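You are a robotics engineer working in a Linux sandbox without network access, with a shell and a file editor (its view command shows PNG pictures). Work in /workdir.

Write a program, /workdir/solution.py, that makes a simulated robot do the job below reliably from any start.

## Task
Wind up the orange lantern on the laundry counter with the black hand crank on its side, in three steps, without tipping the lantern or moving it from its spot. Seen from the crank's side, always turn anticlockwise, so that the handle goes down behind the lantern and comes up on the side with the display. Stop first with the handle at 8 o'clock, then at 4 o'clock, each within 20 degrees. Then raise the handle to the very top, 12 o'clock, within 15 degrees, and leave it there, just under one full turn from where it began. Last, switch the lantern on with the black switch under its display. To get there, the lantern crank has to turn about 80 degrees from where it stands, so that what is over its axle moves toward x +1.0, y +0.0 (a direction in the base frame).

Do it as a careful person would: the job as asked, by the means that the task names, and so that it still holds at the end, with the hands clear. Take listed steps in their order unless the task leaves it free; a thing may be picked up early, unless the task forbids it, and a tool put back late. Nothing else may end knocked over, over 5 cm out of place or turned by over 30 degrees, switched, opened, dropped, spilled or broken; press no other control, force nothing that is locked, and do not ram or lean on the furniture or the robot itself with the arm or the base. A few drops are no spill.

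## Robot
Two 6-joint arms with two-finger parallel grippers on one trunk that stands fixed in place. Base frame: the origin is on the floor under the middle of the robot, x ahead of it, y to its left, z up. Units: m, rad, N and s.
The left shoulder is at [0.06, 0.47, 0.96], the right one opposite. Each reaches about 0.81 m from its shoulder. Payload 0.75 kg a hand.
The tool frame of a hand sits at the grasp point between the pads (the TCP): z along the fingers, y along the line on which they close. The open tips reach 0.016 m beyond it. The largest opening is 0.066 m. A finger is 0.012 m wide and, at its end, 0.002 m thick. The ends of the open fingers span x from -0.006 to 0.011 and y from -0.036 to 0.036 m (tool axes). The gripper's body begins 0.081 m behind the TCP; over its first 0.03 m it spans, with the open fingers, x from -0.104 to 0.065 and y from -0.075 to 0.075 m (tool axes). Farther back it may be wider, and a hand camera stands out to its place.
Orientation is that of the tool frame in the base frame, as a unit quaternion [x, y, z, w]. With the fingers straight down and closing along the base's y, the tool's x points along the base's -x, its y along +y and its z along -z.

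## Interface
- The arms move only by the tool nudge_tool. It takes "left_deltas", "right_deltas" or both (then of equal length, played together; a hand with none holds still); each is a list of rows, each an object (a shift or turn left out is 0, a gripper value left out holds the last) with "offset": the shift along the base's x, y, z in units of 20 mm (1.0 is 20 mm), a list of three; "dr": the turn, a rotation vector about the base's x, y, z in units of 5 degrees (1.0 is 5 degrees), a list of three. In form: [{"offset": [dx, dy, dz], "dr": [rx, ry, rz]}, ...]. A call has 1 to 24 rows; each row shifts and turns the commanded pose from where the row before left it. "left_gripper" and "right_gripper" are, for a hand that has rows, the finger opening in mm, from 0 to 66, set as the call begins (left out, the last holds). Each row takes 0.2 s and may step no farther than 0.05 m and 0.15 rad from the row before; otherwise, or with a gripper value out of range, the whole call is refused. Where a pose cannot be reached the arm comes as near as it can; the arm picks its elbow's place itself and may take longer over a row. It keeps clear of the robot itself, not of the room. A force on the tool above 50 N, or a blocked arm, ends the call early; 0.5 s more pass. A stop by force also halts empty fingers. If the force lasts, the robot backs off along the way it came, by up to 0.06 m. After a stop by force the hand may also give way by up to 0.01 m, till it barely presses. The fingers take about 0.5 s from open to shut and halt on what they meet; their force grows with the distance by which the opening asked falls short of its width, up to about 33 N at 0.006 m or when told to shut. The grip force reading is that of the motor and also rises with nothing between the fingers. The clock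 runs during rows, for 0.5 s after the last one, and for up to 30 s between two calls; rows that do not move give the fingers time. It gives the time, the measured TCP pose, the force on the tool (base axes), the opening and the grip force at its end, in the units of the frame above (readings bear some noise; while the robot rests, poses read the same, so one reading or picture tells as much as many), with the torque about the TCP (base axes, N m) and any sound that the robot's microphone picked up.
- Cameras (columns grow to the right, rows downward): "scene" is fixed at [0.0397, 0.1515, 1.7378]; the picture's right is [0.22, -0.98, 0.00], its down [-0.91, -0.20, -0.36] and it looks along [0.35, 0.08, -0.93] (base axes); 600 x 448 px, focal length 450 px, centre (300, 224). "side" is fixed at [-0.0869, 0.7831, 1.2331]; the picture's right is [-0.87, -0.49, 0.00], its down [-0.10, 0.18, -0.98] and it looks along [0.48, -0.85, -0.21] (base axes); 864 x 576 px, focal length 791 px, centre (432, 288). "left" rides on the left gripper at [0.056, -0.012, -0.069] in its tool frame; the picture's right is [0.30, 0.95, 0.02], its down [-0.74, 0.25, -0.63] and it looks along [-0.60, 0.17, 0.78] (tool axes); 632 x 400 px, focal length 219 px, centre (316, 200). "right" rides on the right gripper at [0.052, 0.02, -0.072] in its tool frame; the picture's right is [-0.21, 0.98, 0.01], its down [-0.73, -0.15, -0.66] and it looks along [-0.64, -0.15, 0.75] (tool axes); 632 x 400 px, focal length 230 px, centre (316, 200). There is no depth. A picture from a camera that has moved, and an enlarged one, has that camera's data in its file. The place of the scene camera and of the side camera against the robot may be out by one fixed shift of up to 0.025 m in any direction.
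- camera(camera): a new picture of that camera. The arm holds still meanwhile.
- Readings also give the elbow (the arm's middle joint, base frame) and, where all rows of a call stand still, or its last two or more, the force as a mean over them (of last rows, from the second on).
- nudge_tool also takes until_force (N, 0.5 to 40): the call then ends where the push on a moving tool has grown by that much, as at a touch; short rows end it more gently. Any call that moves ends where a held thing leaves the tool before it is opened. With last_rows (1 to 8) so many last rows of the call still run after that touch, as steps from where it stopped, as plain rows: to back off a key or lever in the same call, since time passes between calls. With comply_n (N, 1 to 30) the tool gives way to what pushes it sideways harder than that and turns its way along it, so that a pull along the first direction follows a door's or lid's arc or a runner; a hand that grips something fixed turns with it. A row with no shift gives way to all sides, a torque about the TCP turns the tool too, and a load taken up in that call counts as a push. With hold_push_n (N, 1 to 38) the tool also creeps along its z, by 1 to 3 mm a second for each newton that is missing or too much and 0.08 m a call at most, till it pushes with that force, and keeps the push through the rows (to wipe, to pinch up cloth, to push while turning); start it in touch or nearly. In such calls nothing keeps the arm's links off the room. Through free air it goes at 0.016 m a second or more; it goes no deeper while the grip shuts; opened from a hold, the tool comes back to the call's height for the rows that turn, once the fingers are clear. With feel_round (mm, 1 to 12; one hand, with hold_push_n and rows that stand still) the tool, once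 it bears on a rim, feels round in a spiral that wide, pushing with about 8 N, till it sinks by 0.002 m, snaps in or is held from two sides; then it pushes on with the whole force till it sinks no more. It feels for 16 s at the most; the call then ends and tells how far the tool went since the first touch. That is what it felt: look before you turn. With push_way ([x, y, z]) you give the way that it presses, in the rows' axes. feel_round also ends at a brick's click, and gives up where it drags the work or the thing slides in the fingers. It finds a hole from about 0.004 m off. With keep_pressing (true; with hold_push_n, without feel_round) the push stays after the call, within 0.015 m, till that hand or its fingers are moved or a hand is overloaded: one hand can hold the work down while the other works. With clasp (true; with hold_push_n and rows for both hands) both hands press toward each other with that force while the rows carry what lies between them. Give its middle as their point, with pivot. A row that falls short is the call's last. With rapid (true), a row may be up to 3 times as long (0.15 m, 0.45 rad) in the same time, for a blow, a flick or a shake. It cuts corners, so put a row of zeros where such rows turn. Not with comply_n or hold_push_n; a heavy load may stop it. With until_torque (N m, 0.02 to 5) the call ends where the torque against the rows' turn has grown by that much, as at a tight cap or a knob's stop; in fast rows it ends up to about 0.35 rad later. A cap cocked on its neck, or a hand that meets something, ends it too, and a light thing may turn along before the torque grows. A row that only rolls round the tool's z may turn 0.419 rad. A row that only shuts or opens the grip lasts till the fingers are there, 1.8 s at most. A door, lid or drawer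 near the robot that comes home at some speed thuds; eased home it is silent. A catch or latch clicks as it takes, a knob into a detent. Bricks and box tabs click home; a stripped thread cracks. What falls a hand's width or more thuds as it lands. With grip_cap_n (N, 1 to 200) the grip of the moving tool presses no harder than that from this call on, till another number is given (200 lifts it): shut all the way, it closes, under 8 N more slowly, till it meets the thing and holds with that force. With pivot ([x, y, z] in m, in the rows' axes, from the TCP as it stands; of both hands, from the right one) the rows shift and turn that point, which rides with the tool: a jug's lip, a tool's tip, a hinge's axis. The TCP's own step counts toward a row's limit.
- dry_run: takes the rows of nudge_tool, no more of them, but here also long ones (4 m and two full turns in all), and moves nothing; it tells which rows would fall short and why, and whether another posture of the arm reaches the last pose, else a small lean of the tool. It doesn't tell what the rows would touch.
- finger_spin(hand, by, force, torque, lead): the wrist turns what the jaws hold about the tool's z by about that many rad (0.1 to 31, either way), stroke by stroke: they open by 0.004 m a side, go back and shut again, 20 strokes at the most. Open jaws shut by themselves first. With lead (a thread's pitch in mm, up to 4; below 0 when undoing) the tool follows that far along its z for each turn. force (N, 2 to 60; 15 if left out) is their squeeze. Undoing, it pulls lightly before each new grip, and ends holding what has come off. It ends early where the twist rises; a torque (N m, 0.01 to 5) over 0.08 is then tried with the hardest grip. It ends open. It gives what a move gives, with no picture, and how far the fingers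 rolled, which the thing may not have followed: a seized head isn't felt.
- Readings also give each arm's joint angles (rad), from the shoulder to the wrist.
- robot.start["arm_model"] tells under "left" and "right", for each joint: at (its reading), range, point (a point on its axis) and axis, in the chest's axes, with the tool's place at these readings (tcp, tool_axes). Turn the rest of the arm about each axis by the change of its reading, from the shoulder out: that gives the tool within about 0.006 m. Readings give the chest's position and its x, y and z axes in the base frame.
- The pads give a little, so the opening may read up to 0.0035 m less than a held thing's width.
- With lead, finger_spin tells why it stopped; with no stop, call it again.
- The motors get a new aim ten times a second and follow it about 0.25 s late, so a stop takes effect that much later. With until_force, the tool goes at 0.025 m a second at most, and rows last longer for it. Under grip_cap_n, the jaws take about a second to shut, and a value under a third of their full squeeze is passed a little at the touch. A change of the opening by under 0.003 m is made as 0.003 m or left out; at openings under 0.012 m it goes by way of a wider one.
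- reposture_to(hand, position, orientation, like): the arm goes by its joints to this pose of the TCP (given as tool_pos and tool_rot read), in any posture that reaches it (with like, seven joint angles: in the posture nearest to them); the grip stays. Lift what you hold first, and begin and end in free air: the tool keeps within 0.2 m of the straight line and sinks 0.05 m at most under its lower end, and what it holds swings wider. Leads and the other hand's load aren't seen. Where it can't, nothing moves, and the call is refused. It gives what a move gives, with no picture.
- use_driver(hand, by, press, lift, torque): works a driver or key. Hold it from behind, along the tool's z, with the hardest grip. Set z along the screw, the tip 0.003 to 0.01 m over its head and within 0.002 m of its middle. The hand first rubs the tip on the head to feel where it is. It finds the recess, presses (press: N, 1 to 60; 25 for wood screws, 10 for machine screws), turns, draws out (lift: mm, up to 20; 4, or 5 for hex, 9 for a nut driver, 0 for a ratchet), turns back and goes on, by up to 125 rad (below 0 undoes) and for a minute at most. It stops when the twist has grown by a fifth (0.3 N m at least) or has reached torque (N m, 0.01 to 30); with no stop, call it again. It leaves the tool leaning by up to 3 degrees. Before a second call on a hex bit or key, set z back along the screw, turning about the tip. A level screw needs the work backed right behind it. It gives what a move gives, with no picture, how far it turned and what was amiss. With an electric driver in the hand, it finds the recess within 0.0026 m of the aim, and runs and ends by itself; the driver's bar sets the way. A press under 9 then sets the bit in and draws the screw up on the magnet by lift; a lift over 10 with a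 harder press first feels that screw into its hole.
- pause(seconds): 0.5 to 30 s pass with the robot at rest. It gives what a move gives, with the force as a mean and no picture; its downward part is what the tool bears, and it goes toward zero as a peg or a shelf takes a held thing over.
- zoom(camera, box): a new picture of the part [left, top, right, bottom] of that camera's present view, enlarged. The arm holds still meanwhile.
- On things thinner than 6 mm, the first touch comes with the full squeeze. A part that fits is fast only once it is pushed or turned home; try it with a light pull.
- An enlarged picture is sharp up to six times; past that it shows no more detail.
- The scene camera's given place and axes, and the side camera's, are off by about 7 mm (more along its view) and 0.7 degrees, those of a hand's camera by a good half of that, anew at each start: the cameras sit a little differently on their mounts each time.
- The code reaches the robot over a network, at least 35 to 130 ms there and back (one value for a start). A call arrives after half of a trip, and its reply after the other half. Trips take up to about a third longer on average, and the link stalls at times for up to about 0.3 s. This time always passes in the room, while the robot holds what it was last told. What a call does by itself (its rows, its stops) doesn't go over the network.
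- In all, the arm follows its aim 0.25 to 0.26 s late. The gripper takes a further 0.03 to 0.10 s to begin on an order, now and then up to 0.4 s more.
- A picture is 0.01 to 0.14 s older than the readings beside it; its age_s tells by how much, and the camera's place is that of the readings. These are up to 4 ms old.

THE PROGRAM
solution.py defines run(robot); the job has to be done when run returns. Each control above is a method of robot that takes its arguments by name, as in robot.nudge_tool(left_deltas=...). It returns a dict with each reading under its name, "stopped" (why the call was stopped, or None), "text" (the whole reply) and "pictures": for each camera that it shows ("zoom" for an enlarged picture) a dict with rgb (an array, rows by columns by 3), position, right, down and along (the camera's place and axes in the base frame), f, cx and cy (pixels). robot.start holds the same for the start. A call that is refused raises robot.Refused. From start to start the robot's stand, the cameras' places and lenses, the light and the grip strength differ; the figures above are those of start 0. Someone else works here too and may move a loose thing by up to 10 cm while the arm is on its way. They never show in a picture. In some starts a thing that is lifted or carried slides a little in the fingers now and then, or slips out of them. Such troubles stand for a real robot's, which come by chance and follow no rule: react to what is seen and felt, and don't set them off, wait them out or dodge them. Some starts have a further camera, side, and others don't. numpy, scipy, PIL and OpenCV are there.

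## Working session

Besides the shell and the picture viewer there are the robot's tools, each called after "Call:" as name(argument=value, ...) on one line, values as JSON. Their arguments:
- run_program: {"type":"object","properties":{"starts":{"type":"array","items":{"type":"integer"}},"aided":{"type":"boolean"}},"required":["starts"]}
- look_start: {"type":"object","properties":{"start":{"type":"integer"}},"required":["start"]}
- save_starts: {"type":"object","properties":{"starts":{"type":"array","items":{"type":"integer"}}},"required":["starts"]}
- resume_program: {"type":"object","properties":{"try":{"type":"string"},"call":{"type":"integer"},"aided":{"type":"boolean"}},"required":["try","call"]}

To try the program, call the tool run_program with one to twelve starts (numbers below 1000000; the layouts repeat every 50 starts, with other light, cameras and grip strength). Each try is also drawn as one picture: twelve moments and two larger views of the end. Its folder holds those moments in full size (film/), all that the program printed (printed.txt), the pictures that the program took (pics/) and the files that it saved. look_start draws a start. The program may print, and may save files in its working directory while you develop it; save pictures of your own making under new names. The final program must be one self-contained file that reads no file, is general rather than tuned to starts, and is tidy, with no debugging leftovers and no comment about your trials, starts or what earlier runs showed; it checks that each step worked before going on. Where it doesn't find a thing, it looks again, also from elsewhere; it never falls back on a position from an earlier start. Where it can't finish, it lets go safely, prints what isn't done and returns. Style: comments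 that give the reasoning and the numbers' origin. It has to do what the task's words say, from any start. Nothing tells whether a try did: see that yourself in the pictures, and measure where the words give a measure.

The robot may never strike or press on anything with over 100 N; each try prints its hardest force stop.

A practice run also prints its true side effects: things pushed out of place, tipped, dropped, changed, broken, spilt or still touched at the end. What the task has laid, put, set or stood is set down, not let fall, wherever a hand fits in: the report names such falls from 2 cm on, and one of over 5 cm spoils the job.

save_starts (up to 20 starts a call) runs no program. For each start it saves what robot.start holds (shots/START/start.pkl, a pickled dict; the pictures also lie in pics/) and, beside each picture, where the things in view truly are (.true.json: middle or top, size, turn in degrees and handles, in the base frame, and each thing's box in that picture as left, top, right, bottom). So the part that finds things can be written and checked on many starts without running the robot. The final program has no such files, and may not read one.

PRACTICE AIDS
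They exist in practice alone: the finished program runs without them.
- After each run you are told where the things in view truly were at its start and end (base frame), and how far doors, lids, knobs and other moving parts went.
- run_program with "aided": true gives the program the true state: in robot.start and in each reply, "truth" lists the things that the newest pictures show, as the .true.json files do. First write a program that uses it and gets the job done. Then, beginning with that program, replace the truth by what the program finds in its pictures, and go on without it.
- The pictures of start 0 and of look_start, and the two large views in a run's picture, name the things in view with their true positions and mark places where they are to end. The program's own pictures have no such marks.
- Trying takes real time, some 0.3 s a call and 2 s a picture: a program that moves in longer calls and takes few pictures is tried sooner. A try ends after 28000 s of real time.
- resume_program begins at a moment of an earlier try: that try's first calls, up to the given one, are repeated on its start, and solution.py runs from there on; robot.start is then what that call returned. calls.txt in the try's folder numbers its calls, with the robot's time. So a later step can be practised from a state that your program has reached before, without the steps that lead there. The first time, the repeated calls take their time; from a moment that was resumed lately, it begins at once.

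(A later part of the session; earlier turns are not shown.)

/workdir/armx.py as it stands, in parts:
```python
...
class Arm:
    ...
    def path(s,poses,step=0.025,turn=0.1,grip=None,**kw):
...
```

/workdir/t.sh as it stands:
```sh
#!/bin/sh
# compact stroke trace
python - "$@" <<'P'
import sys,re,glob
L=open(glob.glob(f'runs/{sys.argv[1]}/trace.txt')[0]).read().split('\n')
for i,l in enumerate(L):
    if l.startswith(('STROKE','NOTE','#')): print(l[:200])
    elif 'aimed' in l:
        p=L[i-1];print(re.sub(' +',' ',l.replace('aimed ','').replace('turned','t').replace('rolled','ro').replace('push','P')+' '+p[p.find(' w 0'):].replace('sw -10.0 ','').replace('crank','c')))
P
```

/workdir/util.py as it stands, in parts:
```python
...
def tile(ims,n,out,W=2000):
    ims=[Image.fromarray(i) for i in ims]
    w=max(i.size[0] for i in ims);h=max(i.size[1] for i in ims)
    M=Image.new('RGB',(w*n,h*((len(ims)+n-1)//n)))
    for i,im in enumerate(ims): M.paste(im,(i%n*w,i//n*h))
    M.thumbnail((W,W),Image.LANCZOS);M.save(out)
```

```bash
cd /workdir && cat src/c_vision.py; cat k10.py; ls runs | tail -30
```

```text
# ---------------------------------------------------------------- seeing

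def ramp(x, zero, one):
    return np.clip((x - zero) / (one - zero), 0, 1)


class View:
    """A picture with its camera, prepared for asking where the edges of a thing may lie."""

    def __init__(self, picture, scale=1.0):
        axes = np.column_stack([picture[key] for key in ("right", "down", "along")])
        self.picture, self.pose = picture, Pose(picture["position"], Rotation.from_matrix(axes).as_matrix())
        self.f = picture["f"] * scale
        self.centre = np.array([picture["cx"], picture["cy"]]) * scale - 0.5
        rgb = cv2.resize(np.asarray(picture["rgb"], np.float32), None, fx=scale, fy=scale, interpolation=cv2.INTER_AREA)
        # Exposure differs between cameras, so brightness counts against the picture's light parts.
        rgb = cv2.GaussianBlur(rgb, (0, 0), 0.8) / np.float32(max(np.percentile(rgb.max(2), 90), 1))
        self.rgb, self.size = rgb, np.array(rgb.shape[1::-1])
        red, green, blue = np.moveaxis(rgb + 0.02, 2, 0)
        value, warmth = rgb.max(2), 1 - blue / red
        # Glare turns the orange into a pale yellow, so the brighter it is the less tint it needs.
        orange = ramp(warmth + 0.25 * ramp(value, 0.6, 1), 0.3, 0.5)
        orange *= ramp(green / red, 1.05, 0.95) * ramp(value, 0.08, 0.2)
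        black = ramp(value, 0.65, 0.35) * (1 - ramp(warmth, 0.45, 0.7) * ramp(value, 0.15, 0.35))
        pale = ramp(abs(warmth), 0.6, 0.4) * ramp(value, 0.15, 0.35)
        self.colours = np.dstack([black, orange, pale, np.ones_like(value)])
        # Orange on wood differs more in tint than in brightness, so tint counts threefold.
        light, total = rgb.mean(2), red + green + blue + 0.15
        level = cv2.dilate(light, np.ones((7, 7))) + 0.08
        layers = np.dstack([light, 3 * (red - green) / total, 3 * (green - blue) / total])
        gx, gy = (cv2.Sobel(layers, -1, *order, scale=1 / 8) for order in ((1, 0), (0, 1)))
        gx[..., 0] /= level
        gy[..., 0] /= level
        self.tensor = np.dstack([(gx * gx).sum(2), (gx * gy).sum(2), (gy * gy).sum(2)])

    def project(self, points):
        local = self.pose.inv()(points)
        return self.centre + self.f * local[..., :2] / np.maximum(local[..., 2:], 1e-3)

    def rays(self, pixels):
        flat = (pixels - self.centre) / self.f
        return np.c_[flat, np.ones(len(flat))] @ self.pose.R.T

    def evidence(self, pixels, normals, inside, outside):
        """For a grid of pixels: how like an edge with that normal and those two colours it looks
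        there (0 to 1), and the bare contrast across it."""
        def sample(image, at):
            return cv2.remap(image, at.astype(np.float32), None, cv2.INTER_LINEAR, borderMode=cv2.BORDER_CONSTANT)

        def colour(step, kind):
            colours = sample(self.colours, pixels + step * normals)
            return np.take_along_axis(colours, np.reshape(kind, (-1, 1, 1)), 2)[..., 0]

        xx, xy, yy = np.moveaxis(sample(self.tensor, pixels), 2, 0)
        nx, ny = normals[..., 0], normals[..., 1]
        across = np.maximum(xx * nx * nx + 2 * xy * nx * ny + yy * ny * ny, 1e-12)
        edge = across / (across + 0.03 ** 2) * np.exp(-np.maximum(xx + yy - across, 0) / across / 0.2)
        return edge * colour(-2, inside) * colour(2, outside), np.sqrt(across)


def counter_corner(view, spot):
    """The pose of the counter's front left corner, near a spot on it. Its two edges are the
    lines, square to each other, across which the wood's warm tint drops the most."""
    xs, ys = np.arange(-0.24, 0.36, 0.002), np.arange(0.24, -0.36, -0.002)
    grid = np.dstack([*np.meshgrid(xs, ys), np.zeros((len(ys), len(xs)))])
    red, blue = view.rgb[..., 0], view.rgb[..., 2]
    warmth, found = (red - blue) / (red + 0.4), []
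    for heading in np.arange(-12, 12.1, 0.5) * DEG:
        room = Pose(spot, rot(heading * UP))
        pixels = view.project(room(grid)).astype(np.float32)
        plan = cv2.remap(warmth, pixels, None, cv2.INTER_LINEAR, borderMode=cv2.BORDER_REPLICATE)
        front, left = (np.gradient(strip[80:, :90].mean(0)) for strip in (plan, plan.T))
        found.append((front.max() + left.max(), room @ Pose([xs[front.argmax()], ys[left.argmax()], 0])))
    return max(found, key=lambda entry: entry[0])[1]


def first_hit(view, parts, pixels):
    """The index of the part that is seen at each pixel, len(parts) where there is none."""
    rays = view.rays(pixels)
    depths = [solid.entry(pose.inv()(view.pose.p), rays @ pose.R) for solid, pose in parts]
    return np.argmin(depths + [np.full(len(rays), 1e9)], axis=0)


class Outline:
    """Points along the colour borders that a thing should show in a view."""

    def __init__(self, view, thing, covers=(), spacing=3.0):
        parts = thing.parts()
        owner, points, normals = [np.zeros(0, int)], [np.zeros((0, 3))], [np.zeros((0, 2))]
        for index, (solid, pose) in enumerate(parts):
            corners = pose(solid.points)
            corners = corners[view.pose.inv()(corners)[:, 2] > 0.01]
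            if solid.colour == HAND or len(corners) < 3:
                continue
            flat = view.project(corners)
            hull = cv2.convexHull(flat.astype(np.float32), returnPoints=False)[:, 0]
            after = np.roll(hull, -1)
            sides = flat[after] - flat[hull]
            lengths = np.linalg.norm(sides, axis=1)
            along = np.arange(0, lengths.sum() - 1e-6, spacing)
            marks = np.interp(along, np.r_[0, lengths.cumsum()], np.arange(len(hull) + 1))
            side, share = marks.astype(int), marks[:, None] % 1
            owner.append(np.full(len(side), index))
            points.append(corners[hull[side]] * (1 - share) + corners[after[side]] * share)
            normals.append(sides[side, ::-1] * [1, -1] / lengths[side, None])
        owner, points, normals = map(np.concatenate, (owner, points, normals))
        pixels = view.project(points)
        keep = np.all((pixels > 3) & (pixels < view.size - 4), axis=1)
        owner, points, normals, pixels = owner[keep], points[keep], normals[keep], pixels[keep]
        seen = parts + list(covers)
        colours = np.array([solid.colour for solid, _ in parts] + [HAND] * len(covers) + [ANY])
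        outside = colours[first_hit(view, seen, pixels + 2.5 * normals)]
        keep = (first_hit(view, seen, pixels - 0.7 * normals) == owner) & (outside != colours[owner]) & (outside != HAND)
        self.owner, self.normals, self.pixels = owner[keep], normals[keep], pixels[keep]
        self.inside, self.outside = colours[self.owner], outside[keep]
        self.view, self.parts, self.points = view, parts, points[keep]

    def on(self, *solids):
        return np.array([solid in solids for solid, _ in self.parts])[self.owner]

    def slopes(self, thing, count):
        """How far each point moves along its normal, in pixels, with each of the thing's freedoms."""
        columns = []
        for step in 1e-5 * np.eye(count):
            moves = [new @ old.inv() for (_, new), (_, old) in zip(thing.changed(step).parts(), self.parts)]
            moved = np.array([move(self.points) for move in moves])[self.owner, np.arange(len(self.owner))]
            columns.append(((self.view.project(moved) - self.pixels) * self.normals).sum(1) / 1e-5)
        return np.column_stack(columns)

    def nearest_edges(self, spread):
        """For each point: the offset of the likeliest edge along its normal, and its weight."""
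        offsets = np.arange(-np.ceil(2.5 * spread) - 1, np.ceil(2.5 * spread) + 2)
        grid = self.pixels[:, None] + offsets[:, None] * self.normals[:, None]
        likeness, contrast = self.view.evidence(grid, self.normals[:, None], self.inside, self.outside)
        before, here, after = contrast[:, :-2], contrast[:, 1:-1], contrast[:, 2:]
        place = offsets[1:-1] + 0.5 * (after - before) / np.maximum(2 * here - before - after, 1e-6)
        weight = likeness[:, 1:-1] * (here >= before) * (here > after) * np.exp(-0.5 * (place / spread) ** 2)
        best = np.arange(len(weight)), weight.argmax(1)
        return place[best], weight[best]


class Fit:
    """A thing drawn onto the edges in a view by robust Gauss-Newton steps, from guess.changed(step).
    doubt is the covariance of the guess; spreads are the shrinking search widths, in pixels."""

    def __init__(self, view, guess, doubt, covers=(), step=None, spreads=(5, 4, 3, 3, 2, 2, 1.5, 1.2, 1.2)):
        step = np.zeros(len(doubt)) if step is None else step
        prior = np.linalg.inv(doubt)
        self.thing, self.step, self.score, self.quality = guess, step, -np.inf, 0.0
        for spread in spreads:
            self.outline = Outline(view, guess.changed(step), covers)
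            self.weight = np.zeros(len(self.outline.owner))
            if len(self.weight) < 20:
                return
            miss, self.weight = self.outline.nearest_edges(spread)
            slopes = self.outline.slopes(guess.changed(step), len(doubt))
            # Neighbouring points err alike, so each counts as if it were twice as unsure.
            pull = slopes.T * self.weight / (2 * spread) ** 2
            covariance = np.linalg.inv(pull @ slopes + prior)
            step = step + covariance @ (pull @ miss - prior @ step)
        self.thing, self.step, self.covariance = guess.changed(step), step, covariance
        self.quality = self.weight.mean()
        # A point that meets no edge costs a little, or the longest outline would always win.
        self.score = (self.weight - 0.15).sum() - step @ prior @ step

    def support(self, *solids):
        """The share of these parts' borders that the picture bears out, and their length in points."""
        weight = self.weight[self.outline.on(*solids)]
        return weight.sum() / max(len(weight), 1), len(weight)


class Matcher:
    """Slides whole outlines across a view, to find where a fit should begin."""

    def __init__(self, view, reach):
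        self.view, self.reach, self.maps = view, int(reach), {}
        self.grid = np.dstack(np.meshgrid(*map(np.arange, view.size))).astype(np.float32)

    def layer(self, inside, outside, sector):
        key = inside, outside, sector
        if key not in self.maps:
            normal = np.float32([np.cos(sector * np.pi / 8), np.sin(sector * np.pi / 8)])
            likeness = self.view.evidence(self.grid, normal, inside, outside)[0]
            self.maps[key] = np.pad(cv2.blur(cv2.dilate(likeness, np.ones((3, 3))), (3, 3)), self.reach)
        return self.maps[key]

    def best(self, outline):
        """The best score, and the shift in pixels that gives it."""
        width = 2 * self.reach + 1
        total = np.zeros((width, width), np.float32)
        sectors = np.round(np.arctan2(outline.normals[:, 1], outline.normals[:, 0]) * 8 / np.pi).astype(int) % 16
        for (u, v), *key in zip(outline.pixels.round().astype(int), outline.inside, outline.outside, sectors):
            total += self.layer(*key)[v:v + width, u:u + width]
        v, u = np.unravel_index(total.argmax(), total.shape)
        return total[v, u] - 0.15 * len(sectors), np.array([u, v]) - self.reach


def match(view, guess, doubt, seeds, covers=(), reach=0.04, keep=4):
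    """Fits of the lantern near a guess, the best first. Each seed is a step from the guess; its
    outline is slid up to reach (m) across a small copy of the view, and the best few are fitted in full."""
    depth = max(view.pose.inv()(guess.pose(AXLE_HEIGHT * UP))[2], 0.1)
    small = View(view.picture, min(1.0, depth / view.f / 0.002))  # 2 mm a pixel: the handle is 9 wide
    small.pose = view.pose
    matcher, found = Matcher(small, reach * small.f / depth), []
    for seed in seeds:
        score, shift = matcher.best(Outline(small, guess.changed(seed), covers, spacing=2))
        found.append((score, seed + np.r_[view.pose.R[:, :2] @ shift * depth / small.f, np.zeros(4)]))
    found.sort(key=lambda entry: -entry[0])
    fits = [Fit(view, guess, doubt, covers, step) for _, step in found[:keep]]
    return sorted(fits + [Fit(view, guess, doubt, covers)], key=lambda fit: -fit.score)


def with_best_crank(view, guess, doubt, covers, step):
    """A fit of the lantern whose housing is found at step, with the crank tried all round."""
    def score(seed):
        outline = Outline(view, guess.changed(seed), covers)
        return (outline.nearest_edges(4)[1] - 0.2)[outline.on(*CRANK)].sum()

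    seeds = sorted((np.r_[step[:6], turn] for turn in np.arange(-180, 180, 4) * DEG), key=score)[-2:]
    return max((Fit(view, guess, doubt, covers, seed) for seed in seeds + [step]), key=lambda fit: fit.score)
import pickle,glob,json,numpy as np,sys
from solution import *
np.set_printoptions(precision=3,suppress=True)
rows=[]
for d in sorted(glob.glob('shots/*'),key=lambda x:int(x[6:])):
    s=pickle.load(open(d+'/start.pkl','rb'));T=None
    for f in glob.glob(d+'/pics/*.true.json'):
        j=json.load(open(f))
        for t in (j if isinstance(j,list) else j['things']):
            if t['name']=='wind-up lantern': T=t
    p=np.array(T['centre'])-[0,0,.111];c=counter_corner(View(s['pictures']['scene']),p)
    rows.append((s['left_tool_pos'][1],d[6:],np.array(s['left_tool_pos']),c.inv()(s['left_tool_pos']),np.array(s['right_tool_pos']),np.array(s['right_tool_pos'])-p))
rows.sort(key=lambda r:-r[3][1])
print(len(rows))
for r in rows[:26]: print(*r[1:])
038_start28
038_start59
038_start63
038_start7
038_start9
039_start3
039_start63
039_start7
039_start9
040_start102
040_start206
040_start311
040_start417
040_start520
040_start625
041_start13
041_start8
042_start13
042_start8
043_start1018
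043_start102
043_start1072
043_start1126
043_start1177
043_start1213
043_start701
043_start754
043_start805
043_start912
043_start964
```

```bash
cd /workdir && head -40 runs/043_start1072/trace.txt | cut -c1-260; python k10.py; ls runs/043_start1072 runs/043_start1072/film shots/1072/pics; cat runs/043_start1072/printed.txt | cut -c1-400
```

```text
   pic 0 q0.72 n73 [15.5 22.8  3.9] [ 0.  -0.  10.9  0. ] crank 40.0 sup 0.00 0 chi 0 || crank 40.0 sw -10.0 d[0 0] yaw +0 tilt 0
   pic 1 q0.70 n453 [-1.   0.8  1.9] [ 0.1  0.1 33.1 -0.3] crank 39.7 sup 0.71 79 chi 2 || crank 40.0 sw -10.0 d[0 0] yaw +0 tilt 0
NOTE stopped in row 18 (left hand): the force on the tool passed its limit at 56 N (the readings are from after the stop); the commanded pose is now the measured one {'stopped in row 18 (left hand)': 'the force on the tool passed its limit at 56 N (the reading
  7.8 l 36  err [-21.  262.2   0.3] [15.5 18.7 20.3] F [-1 -3  6] w 0.066 || crank 40.0 sw -10.0 d[0 0] yaw +0 tilt 0
# TROUBLE the left arm was held up on its way
  9.1 l 4  err [-21.  262.3   0.3] [15.5 18.7 20.2] F [-1 -2  5] w 0.066 || crank 40.0 sw -10.0 d[0 0] yaw +0 tilt 0
 12.6 l 14  err [ 0.1  2.  -4.7] [ 1.3  0.2 -0.7] F [-12  16 -10] w 0.0659 || crank 40.0 sw -10.0 d[0 0] yaw +0 tilt 0
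 14.0 r 4   F [ -8 -12  -9] w 0.066 || crank 40.0 sw -10.0 d[0 0] yaw +0 tilt 0
 17.6 r 15  err [0.3 0.  0.9] [ 0.1 -0.1  0.3] F [ 9 15  9] w 0.066 || crank 40.0 sw -10.0 d[0 0] yaw +0 tilt 0
   pic 2 q0.72 n73 [15.7 23.1 -1.7] [-0.   0.   0.5 -0. ] crank 39.7 sup 0.00 0 chi 0 || crank 40.0 sw -10.0 d[0 0] yaw +0 tilt 0
   pic 3 q0.55 n456 [-1.   0.5  1.7] [ 0.   0.1 44.3  1. ] crank 40.8 sup 0.39 80 chi 1 || crank 40.0 sw -10.0 d[0 0] yaw +0 tilt 0
 20.7 l 5  err [ 0.8  0.9 -1.1] [ 0.3 -0.2 -0.6] F [-3  3 -8] w 0.066 || crank 40.0 sw -10.0 d[0 0] yaw +0 tilt 0
 22.3 r 5  err [ 1.4 -0.6  0.9] [-0.1 -0.2  0.1] F [ 7 11  4] w 0.066 || crank 40.0 sw -10.0 d[0 0] yaw +0 tilt 0
   pic 4 q0.70 n73 [15.3 23.2 -0.9] [-0.   0.   1.6 -0. ] crank 40.8 sup 0.00 0 chi 0 || crank 40.0 sw -10.0 d[0 0] yaw +0 tilt 0
   pic 5 q0.55 n451 [-0.6  0.4  0.9] [ 0.   0.1 43.1 -0. ] crank 40.7 sup 0.39 79 chi 1 || crank 40.0 sw -10.0 d[0 0] yaw +0 tilt 0
   pic 6 q0.63 n334 [ 19.2 -17.1   0.4] [ 0.5 -0.4 -1.4 -0.4] crank 40.4 sup 0.64 62 chi 2 || crank 40.0 sw -10.0 d[0 0] yaw +0 tilt 0
#   sweep q0.63 crank 40.4 sup 0.64 62 || crank 40.0 sw -10.0 d[0 0] yaw +0 tilt 0
   pic 7 q0.70 n368 [-0.1  7.  -8.2] [1.7 1.8 0.3 0.2] crank 40.5 sup 0.68 49 chi 1 || crank 40.0 sw -10.0 d[0 0] yaw +0 tilt 0
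 28.9 r 6  err [-0.6  0.2  0.3] [0.3 0.2 0. ] F [10 15  7] w 0.066 || crank 40.0 sw -10.0 d[0 0] yaw +0 tilt 0
   pic 8 q0.71 n371 [ 3.9 -2.3  3.2] [-0.2 -0.2 -0.6  0.1] crank 40.6 sup 0.60 50 chi 4 || crank 40.0 sw -10.0 d[0 0] yaw +0 tilt 0
 31.7 r 6  err [ 0.5 -0.7 -0.7] [-0.5  0.2  0. ] F [0 2 6] w 0.066 || crank 40.0 sw -10.0 d[0 0] yaw +0 tilt 0
   pic 9 q0.72 n267 [ 2.  -0.2  1.1] [-0.1  0.1 -0.5  0.2] crank 40.8 sup 0.71 43 chi 1 || crank 40.0 sw -10.0 d[0 0] yaw +0 tilt 0
 34.2 r 6  err [-0.6  0.3 -1.3] [-0.5  0.1  0.1] F [-1 -2  5] w 0.066 || crank 40.0 sw -10.0 d[0 0] yaw +0 tilt 0
   pic 10 q0.70 n206 [ 0.8 -0.2  0.7] [ 0.  -0.1 -0.   0. ] crank 40.8 sup 0.00 0 chi 0 || crank 40.0 sw -10.0 d[0 0] yaw +0 tilt 0
 36.9 r 8  err [-0.8  0.6 -0.9] [-0.  -0.1  0.2] F [-14 -14  -7] w 0.066 || crank 40.0 sw -10.0 d[0 0] yaw +0 tilt 0
   pic 11 q0.60 n197 [ 0.2 -0.   0.3] [-0.1  0.3  0.  -0. ] crank 40.8 sup 0.00 0 chi 1 || crank 40.0 sw -10.0 d[0 0] yaw +0 tilt 0
 38.9 r 4  err [ 0. -0. -2.] [ 0.2 -0.1 -0.1] F [2 4 7] w 0.066 || crank 40.0 sw -10.0 d[0 0] yaw +0 tilt 0
 42.7 r 16  err [ 1.5  0.6 -0.4] [ 0.9  0.8 -0.5] F [ 7  6 32] w 0.066 || crank 40.0 sw -10.0 d[0 0] yaw +0 tilt 0
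# held 21.0 [6.6, 6.2, 32.4] gap 0.072549737089257
# seat [ 1.5  0.6 -0.4] || crank 40.0 sw -10.0 d[0 0] yaw +0 tilt 0
 44.6 l 3 {'left_gripper': 40.0} err [ 0.8  2.5 -1.7] [-0.3 -0.  -0.1] F [-4  5 -9] w 0.04 || crank 40.0 sw -10.0 d[0 0] yaw +0 tilt 0
STROKE 38/110:79 e10 False
 55.2 l 25  err [ 3.5 -0.1 -3.6] [ 0.4 -0.1  0.7] F [ 1 -4  6] w 0.04 || crank 40.0 sw -10.0 d[0 0] yaw +0 tilt 0
   pic 12 q0.58 n220 [2.1 2.3 1.2] [ 0.3  0.  -0.8 -0.5] crank 40.3 sup 0.55 88 chi 1 || crank 40.0 sw -10.0 d[0 0] yaw +0 tilt 0
 58.5 l 9  err [ 0.9 -1.4  0.6] [ 0.2 -0.4  0.3] F [-8 13  4] w 0.04 || crank 40.0 sw -10.0 d[0 0] yaw +0 tilt 0
   pic 13 q0.56 n305 [-0.9  0.4  0.2] [-0.   0.1 -0.1 -0.5] crank 39.9 sup 0.57 113 chi 0 || crank 40.0 sw -10.0 d[0 0] yaw +0 tilt 0
 60.5 l 2  err [-0.2 -0.2 -5.7] [0.9 0.1 0.2] F [  6 -11  -7] w 0.04 || crank 40.0 sw -10.0 d[0 0] yaw +0 tilt 0
 61.5 l 2  err [-0.4 -0.5 -6.3] [ 0.7  0.4 -0. ] F [  6 -14 -10] w 0.04 || crank 40.0 sw -10.0 d[0 0] yaw +0 tilt 0
 62.4 l 2  err [-0.2  0.3 -1.8] [ 0.2  0.1 -0. ] F [  6 -13 -11] w 0.04 || crank 40.0 sw -10.0 d[0 0] yaw +0 tilt 0
 64.0 l 4 {'left_gripper': 0} err [-0.4 -0.1 -0. ] [ 0.1 -0.1 -0.2] F [ 3 -9 -1] w 0.0164 || crank 40.4 sw -10.0 d[0 0] yaw +0 tilt 0
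50
1372 [0.316 0.728 1.105] [-0.084  0.578  0.217] [ 0.28  -0.076  1.074] [-0.202 -0.084  0.186]
1072 [0.246 0.658 1.119] [-0.135  0.504  0.231] [ 0.276 -0.089  1.073] [-0.206 -0.097  0.185]
15 [0.38  0.457 1.107] [0.09  0.22  0.225] [ 0.395 -0.471  1.035] [ 0.004 -0.586  0.153]
0 [0.322 0.415 1.179] [0.065 0.165 0.295] [ 0.29  -0.017  1.069] [-0.151 -0.169  0.185]
1974 [0.29  0.393 1.112] [-0.007  0.148  0.238] [ 0.291 -0.002  1.059] [-0.126 -0.157  0.185]
26 [0.362 0.303 1.06 ] [0.057 0.136 0.188] [ 0.286 -0.045  1.059] [-0.156 -0.125  0.187]
2116 [0.416 0.33  1.071] [0.15  0.119 0.187] [ 0.289 -0.027  1.07 ] [-0.127 -0.119  0.186]
1 [0.362 0.27  1.062] [-0.011  0.109  0.188] [ 0.286 -0.046  1.06 ] [-0.194 -0.093  0.186]
24 [0.269 0.373 1.139] [0.001 0.106 0.265] [ 0.29  -0.001  1.06 ] [-0.127 -0.156  0.186]
1814 [0.303 0.288 1.149] [0.01  0.105 0.275] [ 0.29  -0.004  1.06 ] [-0.14  -0.096  0.186]
23 [0.292 0.334 1.082] [-0.019  0.1    0.209] [ 0.395 -0.471  1.036] [-0.045 -0.62   0.163]
27 [0.348 0.233 1.077] [0.03  0.099 0.188] [ 0.283 -0.063  1.076] [-0.141 -0.087  0.187]
2065 [0.335 0.304 1.132] [0.085 0.086 0.25 ] [ 0.395 -0.471  1.035] [ 0.004 -0.586  0.153]
13 [0.275 0.092 1.067] [-0.105  0.084  0.187] [ 0.294 -0.199  1.105] [-0.191 -0.104  0.225]
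9 [0.306 0.178 1.063] [-0.062  0.078  0.187] [ 0.272 -0.101  1.063] [-0.232 -0.091  0.187]
12 [0.365 0.281 1.064] [0.081 0.071 0.188] [ 0.289 -0.031  1.062] [-0.148 -0.13   0.186]
10 [0.313 0.166 1.109] [-0.047  0.069  0.226] [ 0.265 -0.118  1.07 ] [-0.178 -0.107  0.187]
7 [0.351 0.228 1.078] [-0.005  0.065  0.188] [ 0.282 -0.069  1.076] [-0.201 -0.141  0.186]
21 [0.344 0.239 1.081] [0.002 0.065 0.21 ] [ 0.284 -0.061  1.058] [-0.195 -0.117  0.187]
28 [0.395 0.277 1.071] [0.085 0.065 0.187] [ 0.286 -0.045  1.069] [-0.166 -0.121  0.185]
1758 [0.347 0.23  1.068] [0.059 0.062 0.187] [ 0.272 -0.1    1.067] [-0.122 -0.14   0.186]
1563 [0.273 0.099 1.067] [-0.129  0.061  0.187] [ 0.305 -0.18   1.069] [-0.179 -0.085  0.189]
17 [0.303 0.289 1.143] [0.011 0.059 0.263] [ 0.395 -0.469  1.036] [ 0.    -0.586  0.156]
1613 [0.27  0.106 1.067] [-0.1    0.057  0.187] [ 0.346 -0.236  1.068] [-0.139 -0.141  0.188]
3 [0.391 0.265 1.065] [0.062 0.055 0.187] [ 0.284 -0.059  1.064] [-0.171 -0.137  0.186]
20 [0.337 0.248 1.062] [-0.02   0.053  0.188] [ 0.288 -0.033  1.059] [-0.147 -0.112  0.185]
runs/043_start1072:
calls.txt
film
film.png
log.pkl
pics
printed.txt
solution.py
trace.txt

runs/043_start1072/film:
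00_0s.png
01_14s.png
02_34s.png
03_61s.png
04_85s.png
05_105s.png
06_136s.png
07_165s.png
08_209s.png
09_233s.png
10_276s.png
11_316s.png

shots/1072/pics:
000_left.json
000_left.png
000_left.true.json
000_right.json
000_right.png
000_right.true.json
000_scene.json
000_scene.png
000_scene.true.json
000_side.json
000_side.png
000_side.true.json
Letting go: the left arm was held up on its way
The handle rests -2 degrees from 8 o'clock.
The handle rests +0 degrees from 4 o'clock.
Letting go: the holding hand is off the cap
While letting go: the left arm was held up on its way
While letting go: the left arm was held up on its way
While letting go: the right arm was held up on its way
Letting go: the left arm was held up on its way
While letting go: the right arm was held up on its way
Letting go: the left arm was held up on its way
While letting go: the right arm was held up on its way
Not done: bringing the handle to rest at 12 o'clock
Not done: switching the lantern on
{'tilt': 9, 'back': 0.1, 'top': 290.8, 'shift': 29, 'yaw': 9.0, 't': 316.1} || crank 290.8 sw -10.0 d[-19 -20] yaw -9 tilt 0 ['NOTE stopped in row 18 (left hand): the force on the tool passed its limit at 56 N (the re', "NOTE None {'the left forearm leant on something, up to 31 N': ''}", "NOTE None {'the left forearm leant on something, up to 21 N': ''}", "NOTE None {'the left forearm leant on som
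```

View /workdir/runs/043_start1072/film.png

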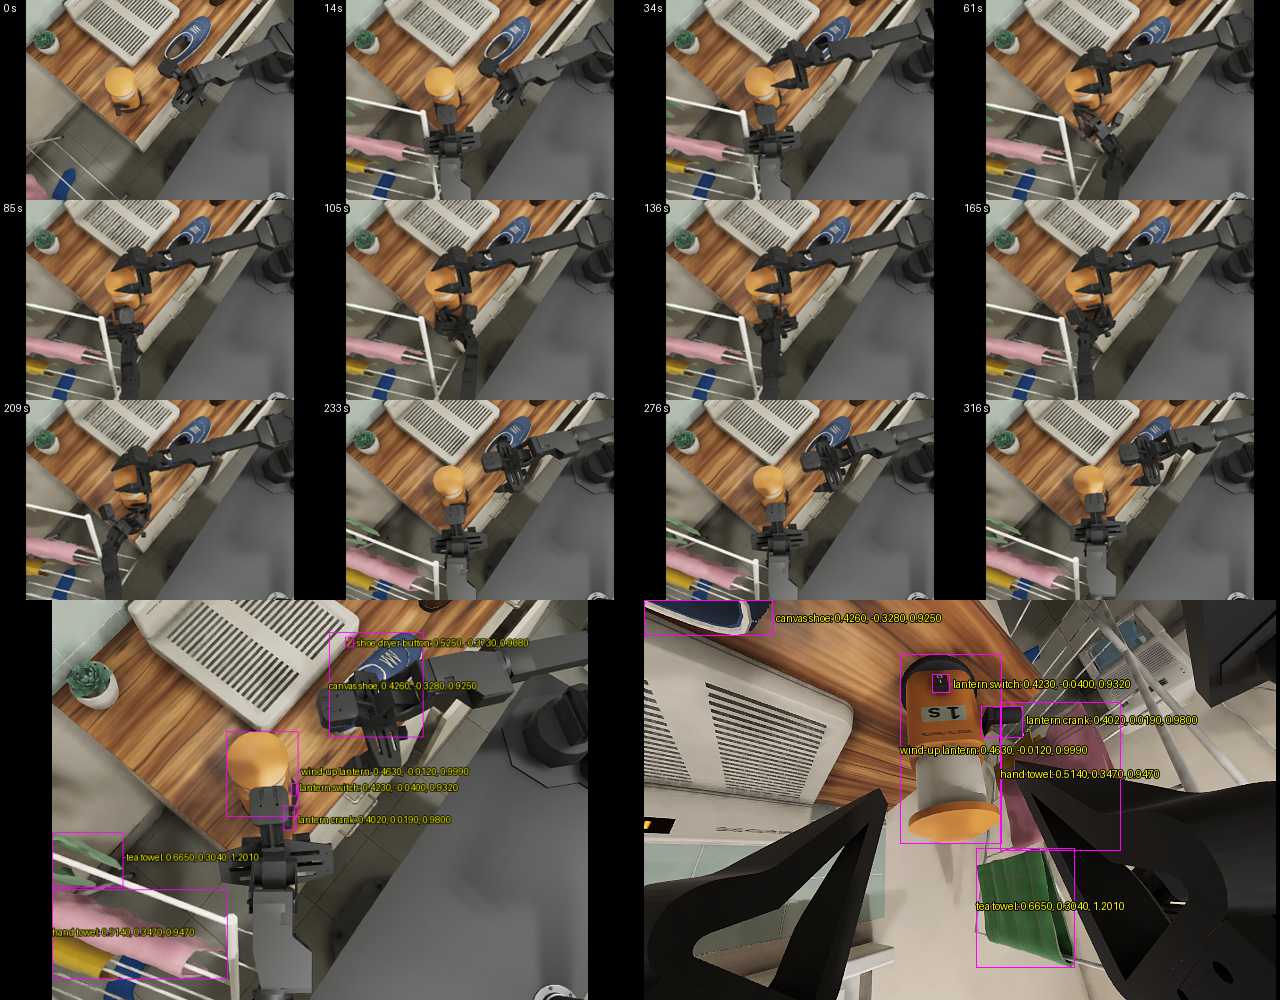

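```bash
cd /workdir && cat util.py | head -30; python - <<'P'
from util import *
ims=[]
for s in (1072,1372):
    for c in ('scene','side','left'):
        import os
        f=f'shots/{s}/pics/000_{c}.png'
        if os.path.exists(f): ims.append(cv2.resize(cv2.imread(f)[...,::-1],(640,430)))
        else: ims.append(np.zeros((430,640,3),np.uint8))
tile(ims,3,'pics/a.png',1920)
P
```

```text
import json,pickle,glob,numpy as np,cv2
from PIL import Image
from scipy.spatial.transform import Rotation as Rot
np.set_printoptions(precision=4,suppress=True,linewidth=200)
def truth(s):
    th={}
    for f in glob.glob(f'shots/{s}/pics/*.true.json'):
        for t in json.load(open(f))['things']: th[t['name']]=t
    return th
def start(s): return pickle.load(open(f'shots/{s}/start.pkl','rb'))
def loadpic(f):
    p=json.load(open(f[:-4]+'.json'))
    p={k:(np.array(v) if isinstance(v,list) else v) for k,v in p.items()}
    p['rgb']=np.array(Image.open(f).convert('RGB'));return p
def proj(p,X):
    d=np.array(X)-p['position'];z=d@p['along']
    return np.stack([p['cx']+p['f']*(d@p['right'])/z,p['cy']+p['f']*(d@p['down'])/z],-1)
def tile(ims,n,out,W=2000):
    ims=[Image.fromarray(i) for i in ims]
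    w=max(i.size[0] for i in ims);h=max(i.size[1] for i in ims)
    M=Image.new('RGB',(w*n,h*((len(ims)+n-1)//n)))
    for i,im in enumerate(ims): M.paste(im,(i%n*w,i//n*h))
    M.thumbnail((W,W),Image.LANCZOS);M.save(out)
```

View /workdir/pics/a.png

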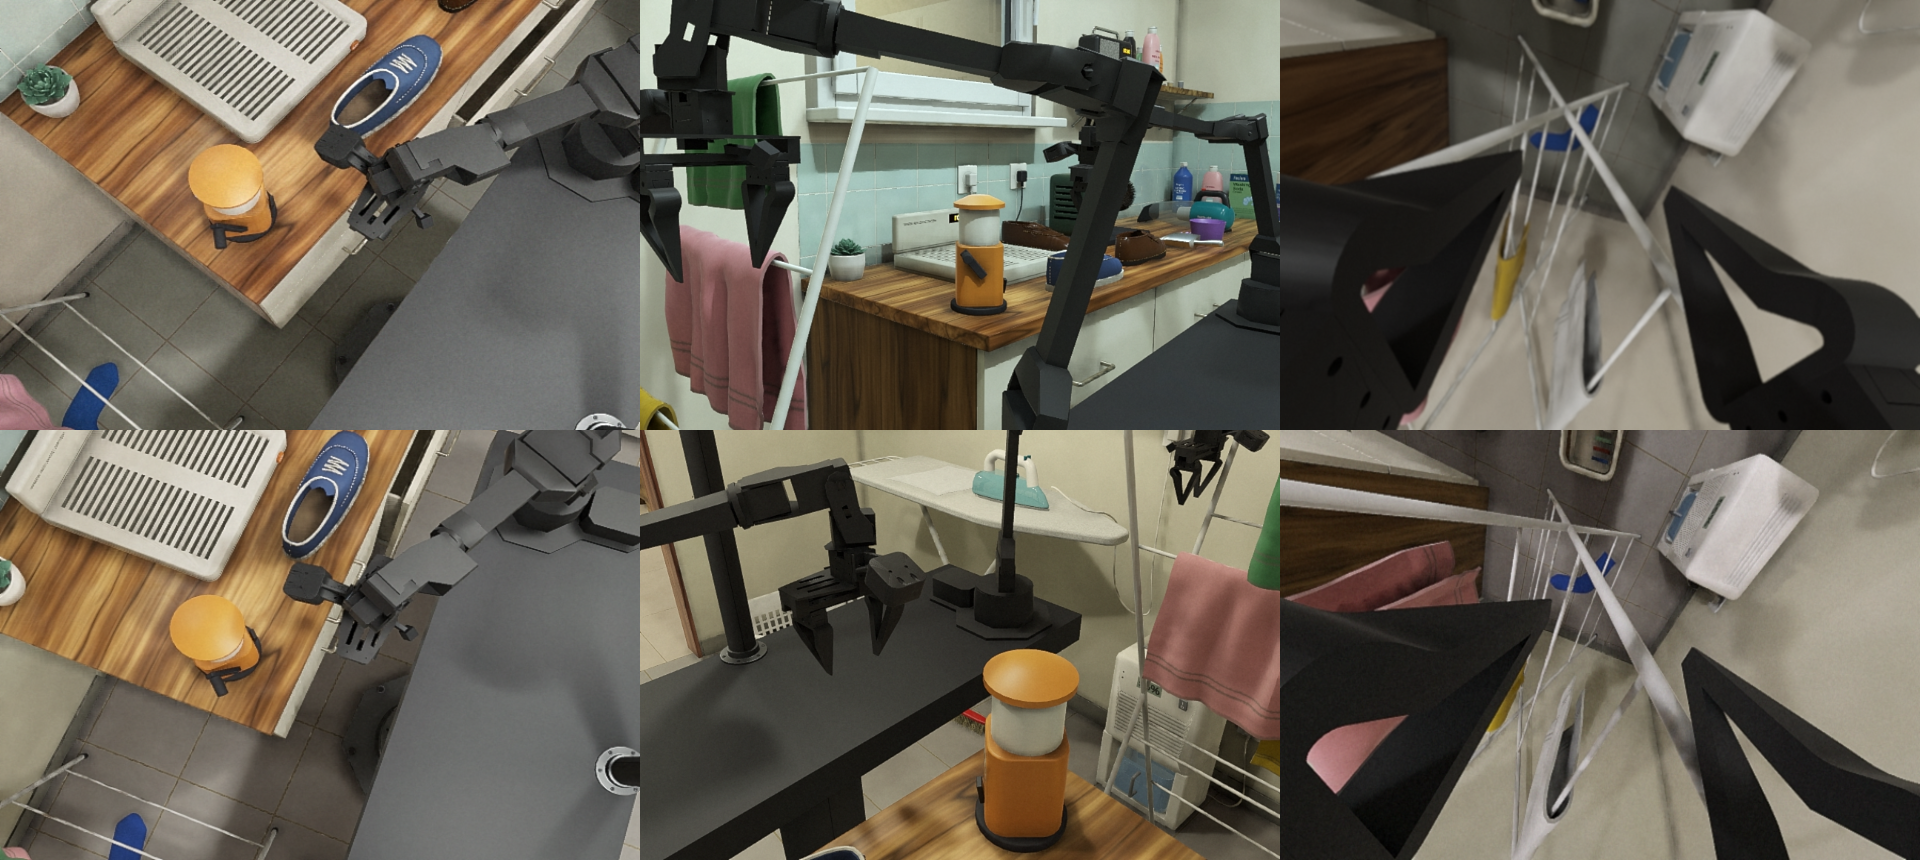

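Call:
save_starts(starts=[2200,2251,2302,2353,2405,2456,2507,2558,2609,2661,2712,2765,2817,2868,2920,2973,3024,3075,3128,3179])

```text
shots/2200: start.pkl, pics/000_scene.true.json, pics/000_right.true.json, pics/000_left.true.json, pics/000_side.true.json
shots/2251: start.pkl, pics/000_scene.true.json, pics/000_right.true.json, pics/000_left.true.json, pics/000_side.true.json
shots/2302: start.pkl, pics/000_scene.true.json, pics/000_right.true.json, pics/000_left.true.json, pics/000_side.true.json
shots/2353: start.pkl, pics/000_scene.true.json, pics/000_right.true.json, pics/000_left.true.json, pics/000_side.true.json
shots/2405: start.pkl, pics/000_scene.true.json, pics/000_right.true.json, pics/000_left.true.json, pics/000_side.true.json
shots/2456: start.pkl, pics/000_scene.true.json, pics/000_right.true.json, pics/000_left.true.json, pics/000_side.true.json
shots/2507: start.pkl, pics/000_scene.true.json, pics/000_right.true.json, pics/000_left.true.json, pics/000_side.true.json
shots/2558: start.pkl, pics/000_scene.true.json, pics/000_right.true.json, pics/000_left.true.json, pics/000_side.true.json
shots/2609: start.pkl, pics/000_scene.true.json, pics/000_right.true.json, pics/000_left.true.json, pics/000_side.true.json
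shots/2661: start.pkl, pics/000_scene.true.json, pics/000_right.true.json, pics/000_left.true.json, pics/000_side.true.json
shots/2712: start.pkl, pics/000_scene.true.json, pics/000_right.true.json, pics/000_left.true.json, pics/000_side.true.json
shots/2765: start.pkl, pics/000_scene.true.json, pics/000_right.true.json, pics/000_left.true.json, pics/000_side.true.json
shots/2817: start.pkl, pics/000_scene.true.json, pics/000_right.true.json, pics/000_left.true.json, pics/000_side.true.json
shots/2868: start.pkl, pics/000_scene.true.json, pics/000_right.true.json, pics/000_left.true.json, pics/000_side.true.json
shots/2920: start.pkl, pics/000_scene.true.json, pics/000_right.true.json, pics/000_left.true.json, pics/000_side.true.json
shots/2973: start.pkl, pics/000_scene.true.json, pics/000_right.true.json, pics/000_left.true.json, pics/000_side.true.json
shots/3024: start.pkl, pics/000_scene.true.json, pics/000_right.true.json, pics/000_left.true.json, pics/000_side.true.json
shots/3075: start.pkl, pics/000_scene.true.json, pics/000_right.true.json, pics/000_left.true.json, pics/000_side.true.json
shots/3128: start.pkl, pics/000_scene.true.json, pics/000_right.true.json, pics/000_left.true.json, pics/000_side.true.json
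shots/3179: start.pkl, pics/000_scene.true.json, pics/000_right.true.json, pics/000_left.true.json, pics/000_side.true.json
```

```bash
cd /workdir && ./t.sh 043_start102 | head -70 | cut -c1-190
```

```text
#   sweep q0.71 crank 41.0 sup 0.73 57 || crank 40.0 sw -10.0 d[0 0] yaw +0 tilt 0
# held 18.0 [4.6, 5.0, 32.2] gap 0.08378597981020648
# seat [1.2 0.9 0.5] || crank 40.0 sw -10.0 d[ 0 -1] yaw +0 tilt 0
STROKE 38/110:80 e10 False
 8.0 t 1.3 ro 9.7 est 41.0 P [7. 0. 0.] felt [11.6 -0.3 -0.5] r 45.1 a 75.9 w 0.016 || c 40.3 d[ 0 -1] yaw +0 tilt 0
 9.3 t 6.4 ro 19.0 est 46.1 P [9.7 0.2 0.2] felt [ 8.6 -3.6 1.3] r 46.1 a 76.0 w 0.0151 || c 43.7 d[ 0 -1] yaw +0 tilt 0
 14.4 t 13.9 ro 28.8 est 53.6 P [10.8 2. -0.4] felt [ 9.1 -3.3 0.3] r 49.4 a 76.7 w 0.0137 || c 47.0 d[ 0 -1] yaw +0 tilt 0
#   sweep q0.69 crank 47.4 sup 0.60 81 || crank 47.1 sw -10.0 d[ 0 -1] yaw +0 tilt 0
# seat [1.3 0.4 0.5] || crank 47.1 sw -10.0 d[ 0 -1] yaw +0 tilt 0
STROKE 38/102:73 e10 True
 8.0 t 5.7 ro 9.7 est 52.8 P [10.8 0. 0. ] felt [10.8 -1.2 -0.5] r 45.0 a 77.6 w 0.016 || c 51.2 d[ 0 -1] yaw +0 tilt 0
 13.7 t 15.3 ro 19.5 est 62.5 P [11.8 0.6 0.3] felt [ 9.7 -2.5 0.9] r 47.3 a 77.7 w 0.0146 || c 58.6 d[ 0 -1] yaw +0 tilt 0
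 23.3 t 24.7 ro 28.9 est 71.9 P [11.1 1.9 -0.2] felt [ 9.4 -1.8 1.4] r 47.4 a 77.8 w 0.0146 || c 67.6 d[ 0 -1] yaw +0 tilt 0
 32.7 t 32.8 ro 38.6 est 79.9 P [10.5 2.8 -0.9] felt [10.1 -0.8 -1.1] r 48.5 a 78.1 w 0.014 || c 74.8 d[ 0 -1] yaw +0 tilt 0
 40.8 t 39.4 ro 48.2 est 86.6 P [10.5 3.2 -0.3] felt [10.7 -0.5 -0.3] r 48.8 a 78.2 w 0.014 || c 80.4 d[ 0 -1] yaw +0 tilt 0
 47.4 t 45.1 ro 57.7 est 92.2 P [11.1 3.5 -0.2] felt [11.9 -1.4 -1.7] r 49.3 a 78.3 w 0.0137 || c 84.6 d[ 0 -1] yaw +0 tilt 0
 53.1 t 53.1 ro 67.3 est 100.2 P [12. 4.2 0.7] felt [11.2 0.7 -0.8] r 49.3 a 78.1 w 0.0134 || c 92.3 d[ 0 -1] yaw +0 tilt 0
 61.1 t 60.9 ro 76.5 est 108.1 P [12. 3.9 1.1] felt [ 9.3 -1. 2.6] r 49.3 a 78.1 w 0.0134 || c 100.2 d[ 0 -1] yaw +0 tilt 0
 68.9 t 69.6 ro 85.5 est 116.8 P [12.1 4.4 -0.2] felt [ 9.2 -2.1 1.3] r 49.4 a 78.2 w 0.0134 || c 108.7 d[ 0 -1] yaw +0 tilt 0
 72.6 t 72.8 ro 89.2 est 120.0 P [11.8 5.4 -0.9] felt [10.4 -0.6 -0.3] r 49.4 a 78.1 w 0.0134 || c 111.7 d[ 0 -1] yaw +0 tilt 0
#   sweep q0.74 crank 112.0 sup 0.58 76 || crank 111.7 sw -10.0 d[ 0 -1] yaw +0 tilt 0
# seat [1.4 0.4 0.5] || crank 111.7 sw -10.0 d[ 0 -1] yaw +0 tilt 0
STROKE 42/54:8 e12 True
 8.0 t 7.9 ro 9.2 est 119.9 P [9.4 0. 0. ] felt [ 9.5 -0.8 -0.3] r 45.5 a 75.6 w 0.0157 || c 118.4 d[ 0 -1] yaw +0 tilt 0
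#   sweep q0.75 crank 118.5 sup 0.65 117 || crank 118.5 sw -10.0 d[ 0 -1] yaw +0 tilt 0
# seat [1.4 0.4 0.5] || crank 118.5 sw -10.0 d[ 0 -1] yaw +0 tilt 0
# stop 118.53968446753606 || crank 118.5 sw -10.0 d[ 0 -1] yaw +0 tilt 0
STROKE 34/50:40 e9 True
 8.0 t 6.7 ro 9.2 est 125.3 P [8.2 0. 0. ] felt [ 9.7 -1.5 0. ] r 44.4 a 76.6 w 0.0165 || c 123.9 d[ 0 -1] yaw +0 tilt 0
 14.7 t 11.7 ro 18.7 est 130.2 P [ 8.7 0.8 -0. ] felt [ 9.7 -0.2 -0.6] r 45.0 a 76.8 w 0.0162 || c 128.7 d[ 0 -1] yaw +0 tilt 0
 19.7 t 19.5 ro 28.1 est 138.1 P [9.9 0.9 0.3] felt [10.4 -1.2 -1.3] r 45.3 a 77.0 w 0.0162 || c 136.5 d[ 0 -1] yaw +0 tilt 0
 27.5 t 28.1 ro 37.7 est 146.6 P [10. 1.5 0.9] felt [11.3 -0.2 3.7] r 45.3 a 77.4 w 0.0162 || c 144.8 d[ 0 -1] yaw +0 tilt 0
 36.1 t 37.3 ro 47.0 est 155.9 P [ 9.8 1.6 -0.9] felt [10.1 0.7 0.6] r 45.1 a 77.5 w 0.0162 || c 153.5 d[ 0 -1] yaw +0 tilt 0
 40.5 t 42.7 ro 51.8 est 161.3 P [ 9.3 1.2 -1.2] felt [ 6.7 1.4 -0.7] r 44.8 a 77.7 w 0.0157 || c 155.0 d[-1 -2] yaw +2 tilt 0
#   sweep q0.75 crank 155.2 sup 0.69 100 || crank 155.0 sw -10.0 d[-1 -2] yaw +2 tilt 0
# seat [1.8 1.4 0.5] || crank 155.0 sw -10.0 d[-1 -2] yaw +2 tilt 0
STROKE 38/46:42 e3 True
 8.0 t 10.2 ro 9.7 est 165.6 P [7.7 0. 0. ] felt [ 5.5 0. -0. ] r 43.6 a 74.9 w 0.0157 || c 155.0 d[-1 -6] yaw +6 tilt 0
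 18.2 t 16.6 ro 19.5 est 172.0 P [ 6.8 -0. 0. ] felt [5.5 0. 3. ] r 44.3 a 75.1 w 0.0151 || c 155.5 d[-2 -8] yaw +8 tilt 0
 24.6 t 22.6 ro 29.2 est 177.9 P [ 7.5 -0. -1.5] felt [ 7.2 -3.6 4.8] r 45.8 a 74.8 w 0.0151 || c 159.7 d[-3 -9] yaw +9 tilt 0
 30.6 t 26.2 ro 39.2 est 181.6 P [ 8.3 1.8 -3.9] felt [ 9.7 -5.1 0.1] r 47.8 a 74.7 w 0.0146 || c 161.4 d[-3 -9] yaw +9 tilt 0
 34.2 t 34.0 ro 49.2 est 189.4 P [10. 4.3 -3.9] felt [ 6.8 -4.3 3.8] r 50.4 a 75.4 w 0.0143 || c 164.7 d[ -6 -11] yaw +9 tilt 0
#   sweep q0.72 crank 165.8 sup 0.65 110 || crank 164.8 sw -10.0 d[ -6 -11] yaw +9 tilt 0
# seat [6.4 9.1 0.5] || crank 164.8 sw -10.0 d[ -6 -11] yaw +9 tilt 0
STROKE 34/30:37 e4 True
 8.0 t 12.4 ro 9.6 est 177.9 P [10. 0. 0.] felt [6.7 4.2 1.2] r 43.1 a 74.5 w 0.0168 || c 167.9 d[ -6 -14] yaw +13 tilt 0
 20.4 t 21.7 ro 19.2 est 187.3 P [ 8.2 -2.1 -0.6] felt [4.6 0.5 1.7] r 44.0 a 73.6 w 0.0168 || c 169.2 d[ -7 -17] yaw +16 tilt 0
 29.7 t 25.9 ro 29.4 est 191.5 P [ 7.7 -2.4 -1.5] felt [ 4.8 -0.1 2.7] r 45.3 a 73.4 w 0.0168 || c 169.4 d[ -7 -19] yaw +17 tilt 0
 33.9 t 28.3 ro 39.3 est 193.8 P [ 9.2 -2.3 -2.8] felt [ 5.9 -1.7 3.2] r 46.9 a 73.2 w 0.0165 || c 169.5 d[ -7 -20] yaw +18 tilt 0
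 36.3 t 30.5 ro 49.5 est 196.1 P [11.5 -1.4 -4.4] felt [ 6.7 -0.4 1.2] r 48.4 a 73.2 w 0.016 || c 170.1 d[ -7 -20] yaw +18 tilt 0
#   sweep q0.77 crank 171.3 sup 0.71 101 || crank 170.1 sw -10.0 d[ -8 -20] yaw +18 tilt 0
# seat [ 8.1 17.6  0.5] || crank 170.1 sw -10.0 d[ -8 -20] yaw +18 tilt 0
# TROUBLE the holding hand is off the cap
#   sweep q0.71 crank 170.5 sup 0.66 49 || crank 170.1 sw -10.0 d[ -9 -21] yaw +17 tilt 0
# held 19.0 [4.2, 11.0, 34.5] gap 0.07910164232843334
# seat [0.8 1.3 1. ] || crank 170.1 sw -10.0 d[ -9 -21] yaw +17 tilt 0
STROKE 38/18:35 e6 False
 8.0 t 13.7 ro 10.2 est 183.9 P [13.8 0. 0. ] felt [7.1 1.5 2.1] r 46.9 a 76.1 w 0.0151 || c 170.8 d[-10 -26] yaw +22 tilt 0
 21.7 t 22.1 ro 19.8 est 192.3 P [11.5 -0.8 -1.1] felt [ 5.8 -2.1 4.1] r 49.1 a 75.2 w 0.0151 || c 177.5 d[-10 -27] yaw +23 tilt 0
 30.1 t 25.5 ro 29.8 est 195.7 P [11.3 0.3 -3.1] felt [ 6.7 -1.3 3.3] r 51.0 a 75.0 w 0.0146 || c 179.0 d[-10 -28] yaw +23 tilt 0
#   sweep q0.72 crank 179.7 sup 0.65 111 || crank 179.0 sw -10.0 d[-10 -28] yaw +23 tilt 0
# seat [1.7 6.4 1. ] || crank 179.0 sw -10.0 d[-10 -28] yaw +23 tilt 0
STROKE 34/6:30 e6 True
 8.0 t 13.6 ro 9.8 est 192.9 P [11.3 0. 0. ] felt [ 5.4 -3.8 3.3] r 46.4 a 76.4 w 0.0162 || c 179.2 d[-13 -33] yaw +27 tilt 0
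 21.6 t 20.0 ro 19.4 est 199.4 P [ 9.1 1.9 -1.6] felt [ 6.1 -4.7 2.4] r 49.3 a 75.9 w 0.0157 || c 179.4 d[-13 -35] yaw +30 tilt 0
 28.0 t 23.3 ro 28.9 est 202.6 P [ 9.7 4.2 -2.8] felt [ 6.9 -3.9 1.6] r 51.9 a 75.3 w 0.0151 || c 180.3 d[-13 -37] yaw +31 tilt 0
#   sweep q0.77 crank 180.9 sup 0.71 109 || crank 180.3 sw -10.0 d[-13 -37] yaw +31 tilt 0
# seat [ 4.8 12.3  0.1] || crank 180.3 sw -10.0 d[-13 -37] yaw +31 tilt 0
STROKE 42/-10:20 e4 True
 8.0 t 9.9 ro 9.4 est 190.4 P [9.7 0. 0. ] felt [ 6. -4.3 3.9] r 48.6 a 76.4 w 0.0146 || c 180.3 d[-14 -40] yaw +34 tilt 0Exception ignored on flushing sys.stdout:
BrokenPipeError: [Errno 32] Broken pipe
```

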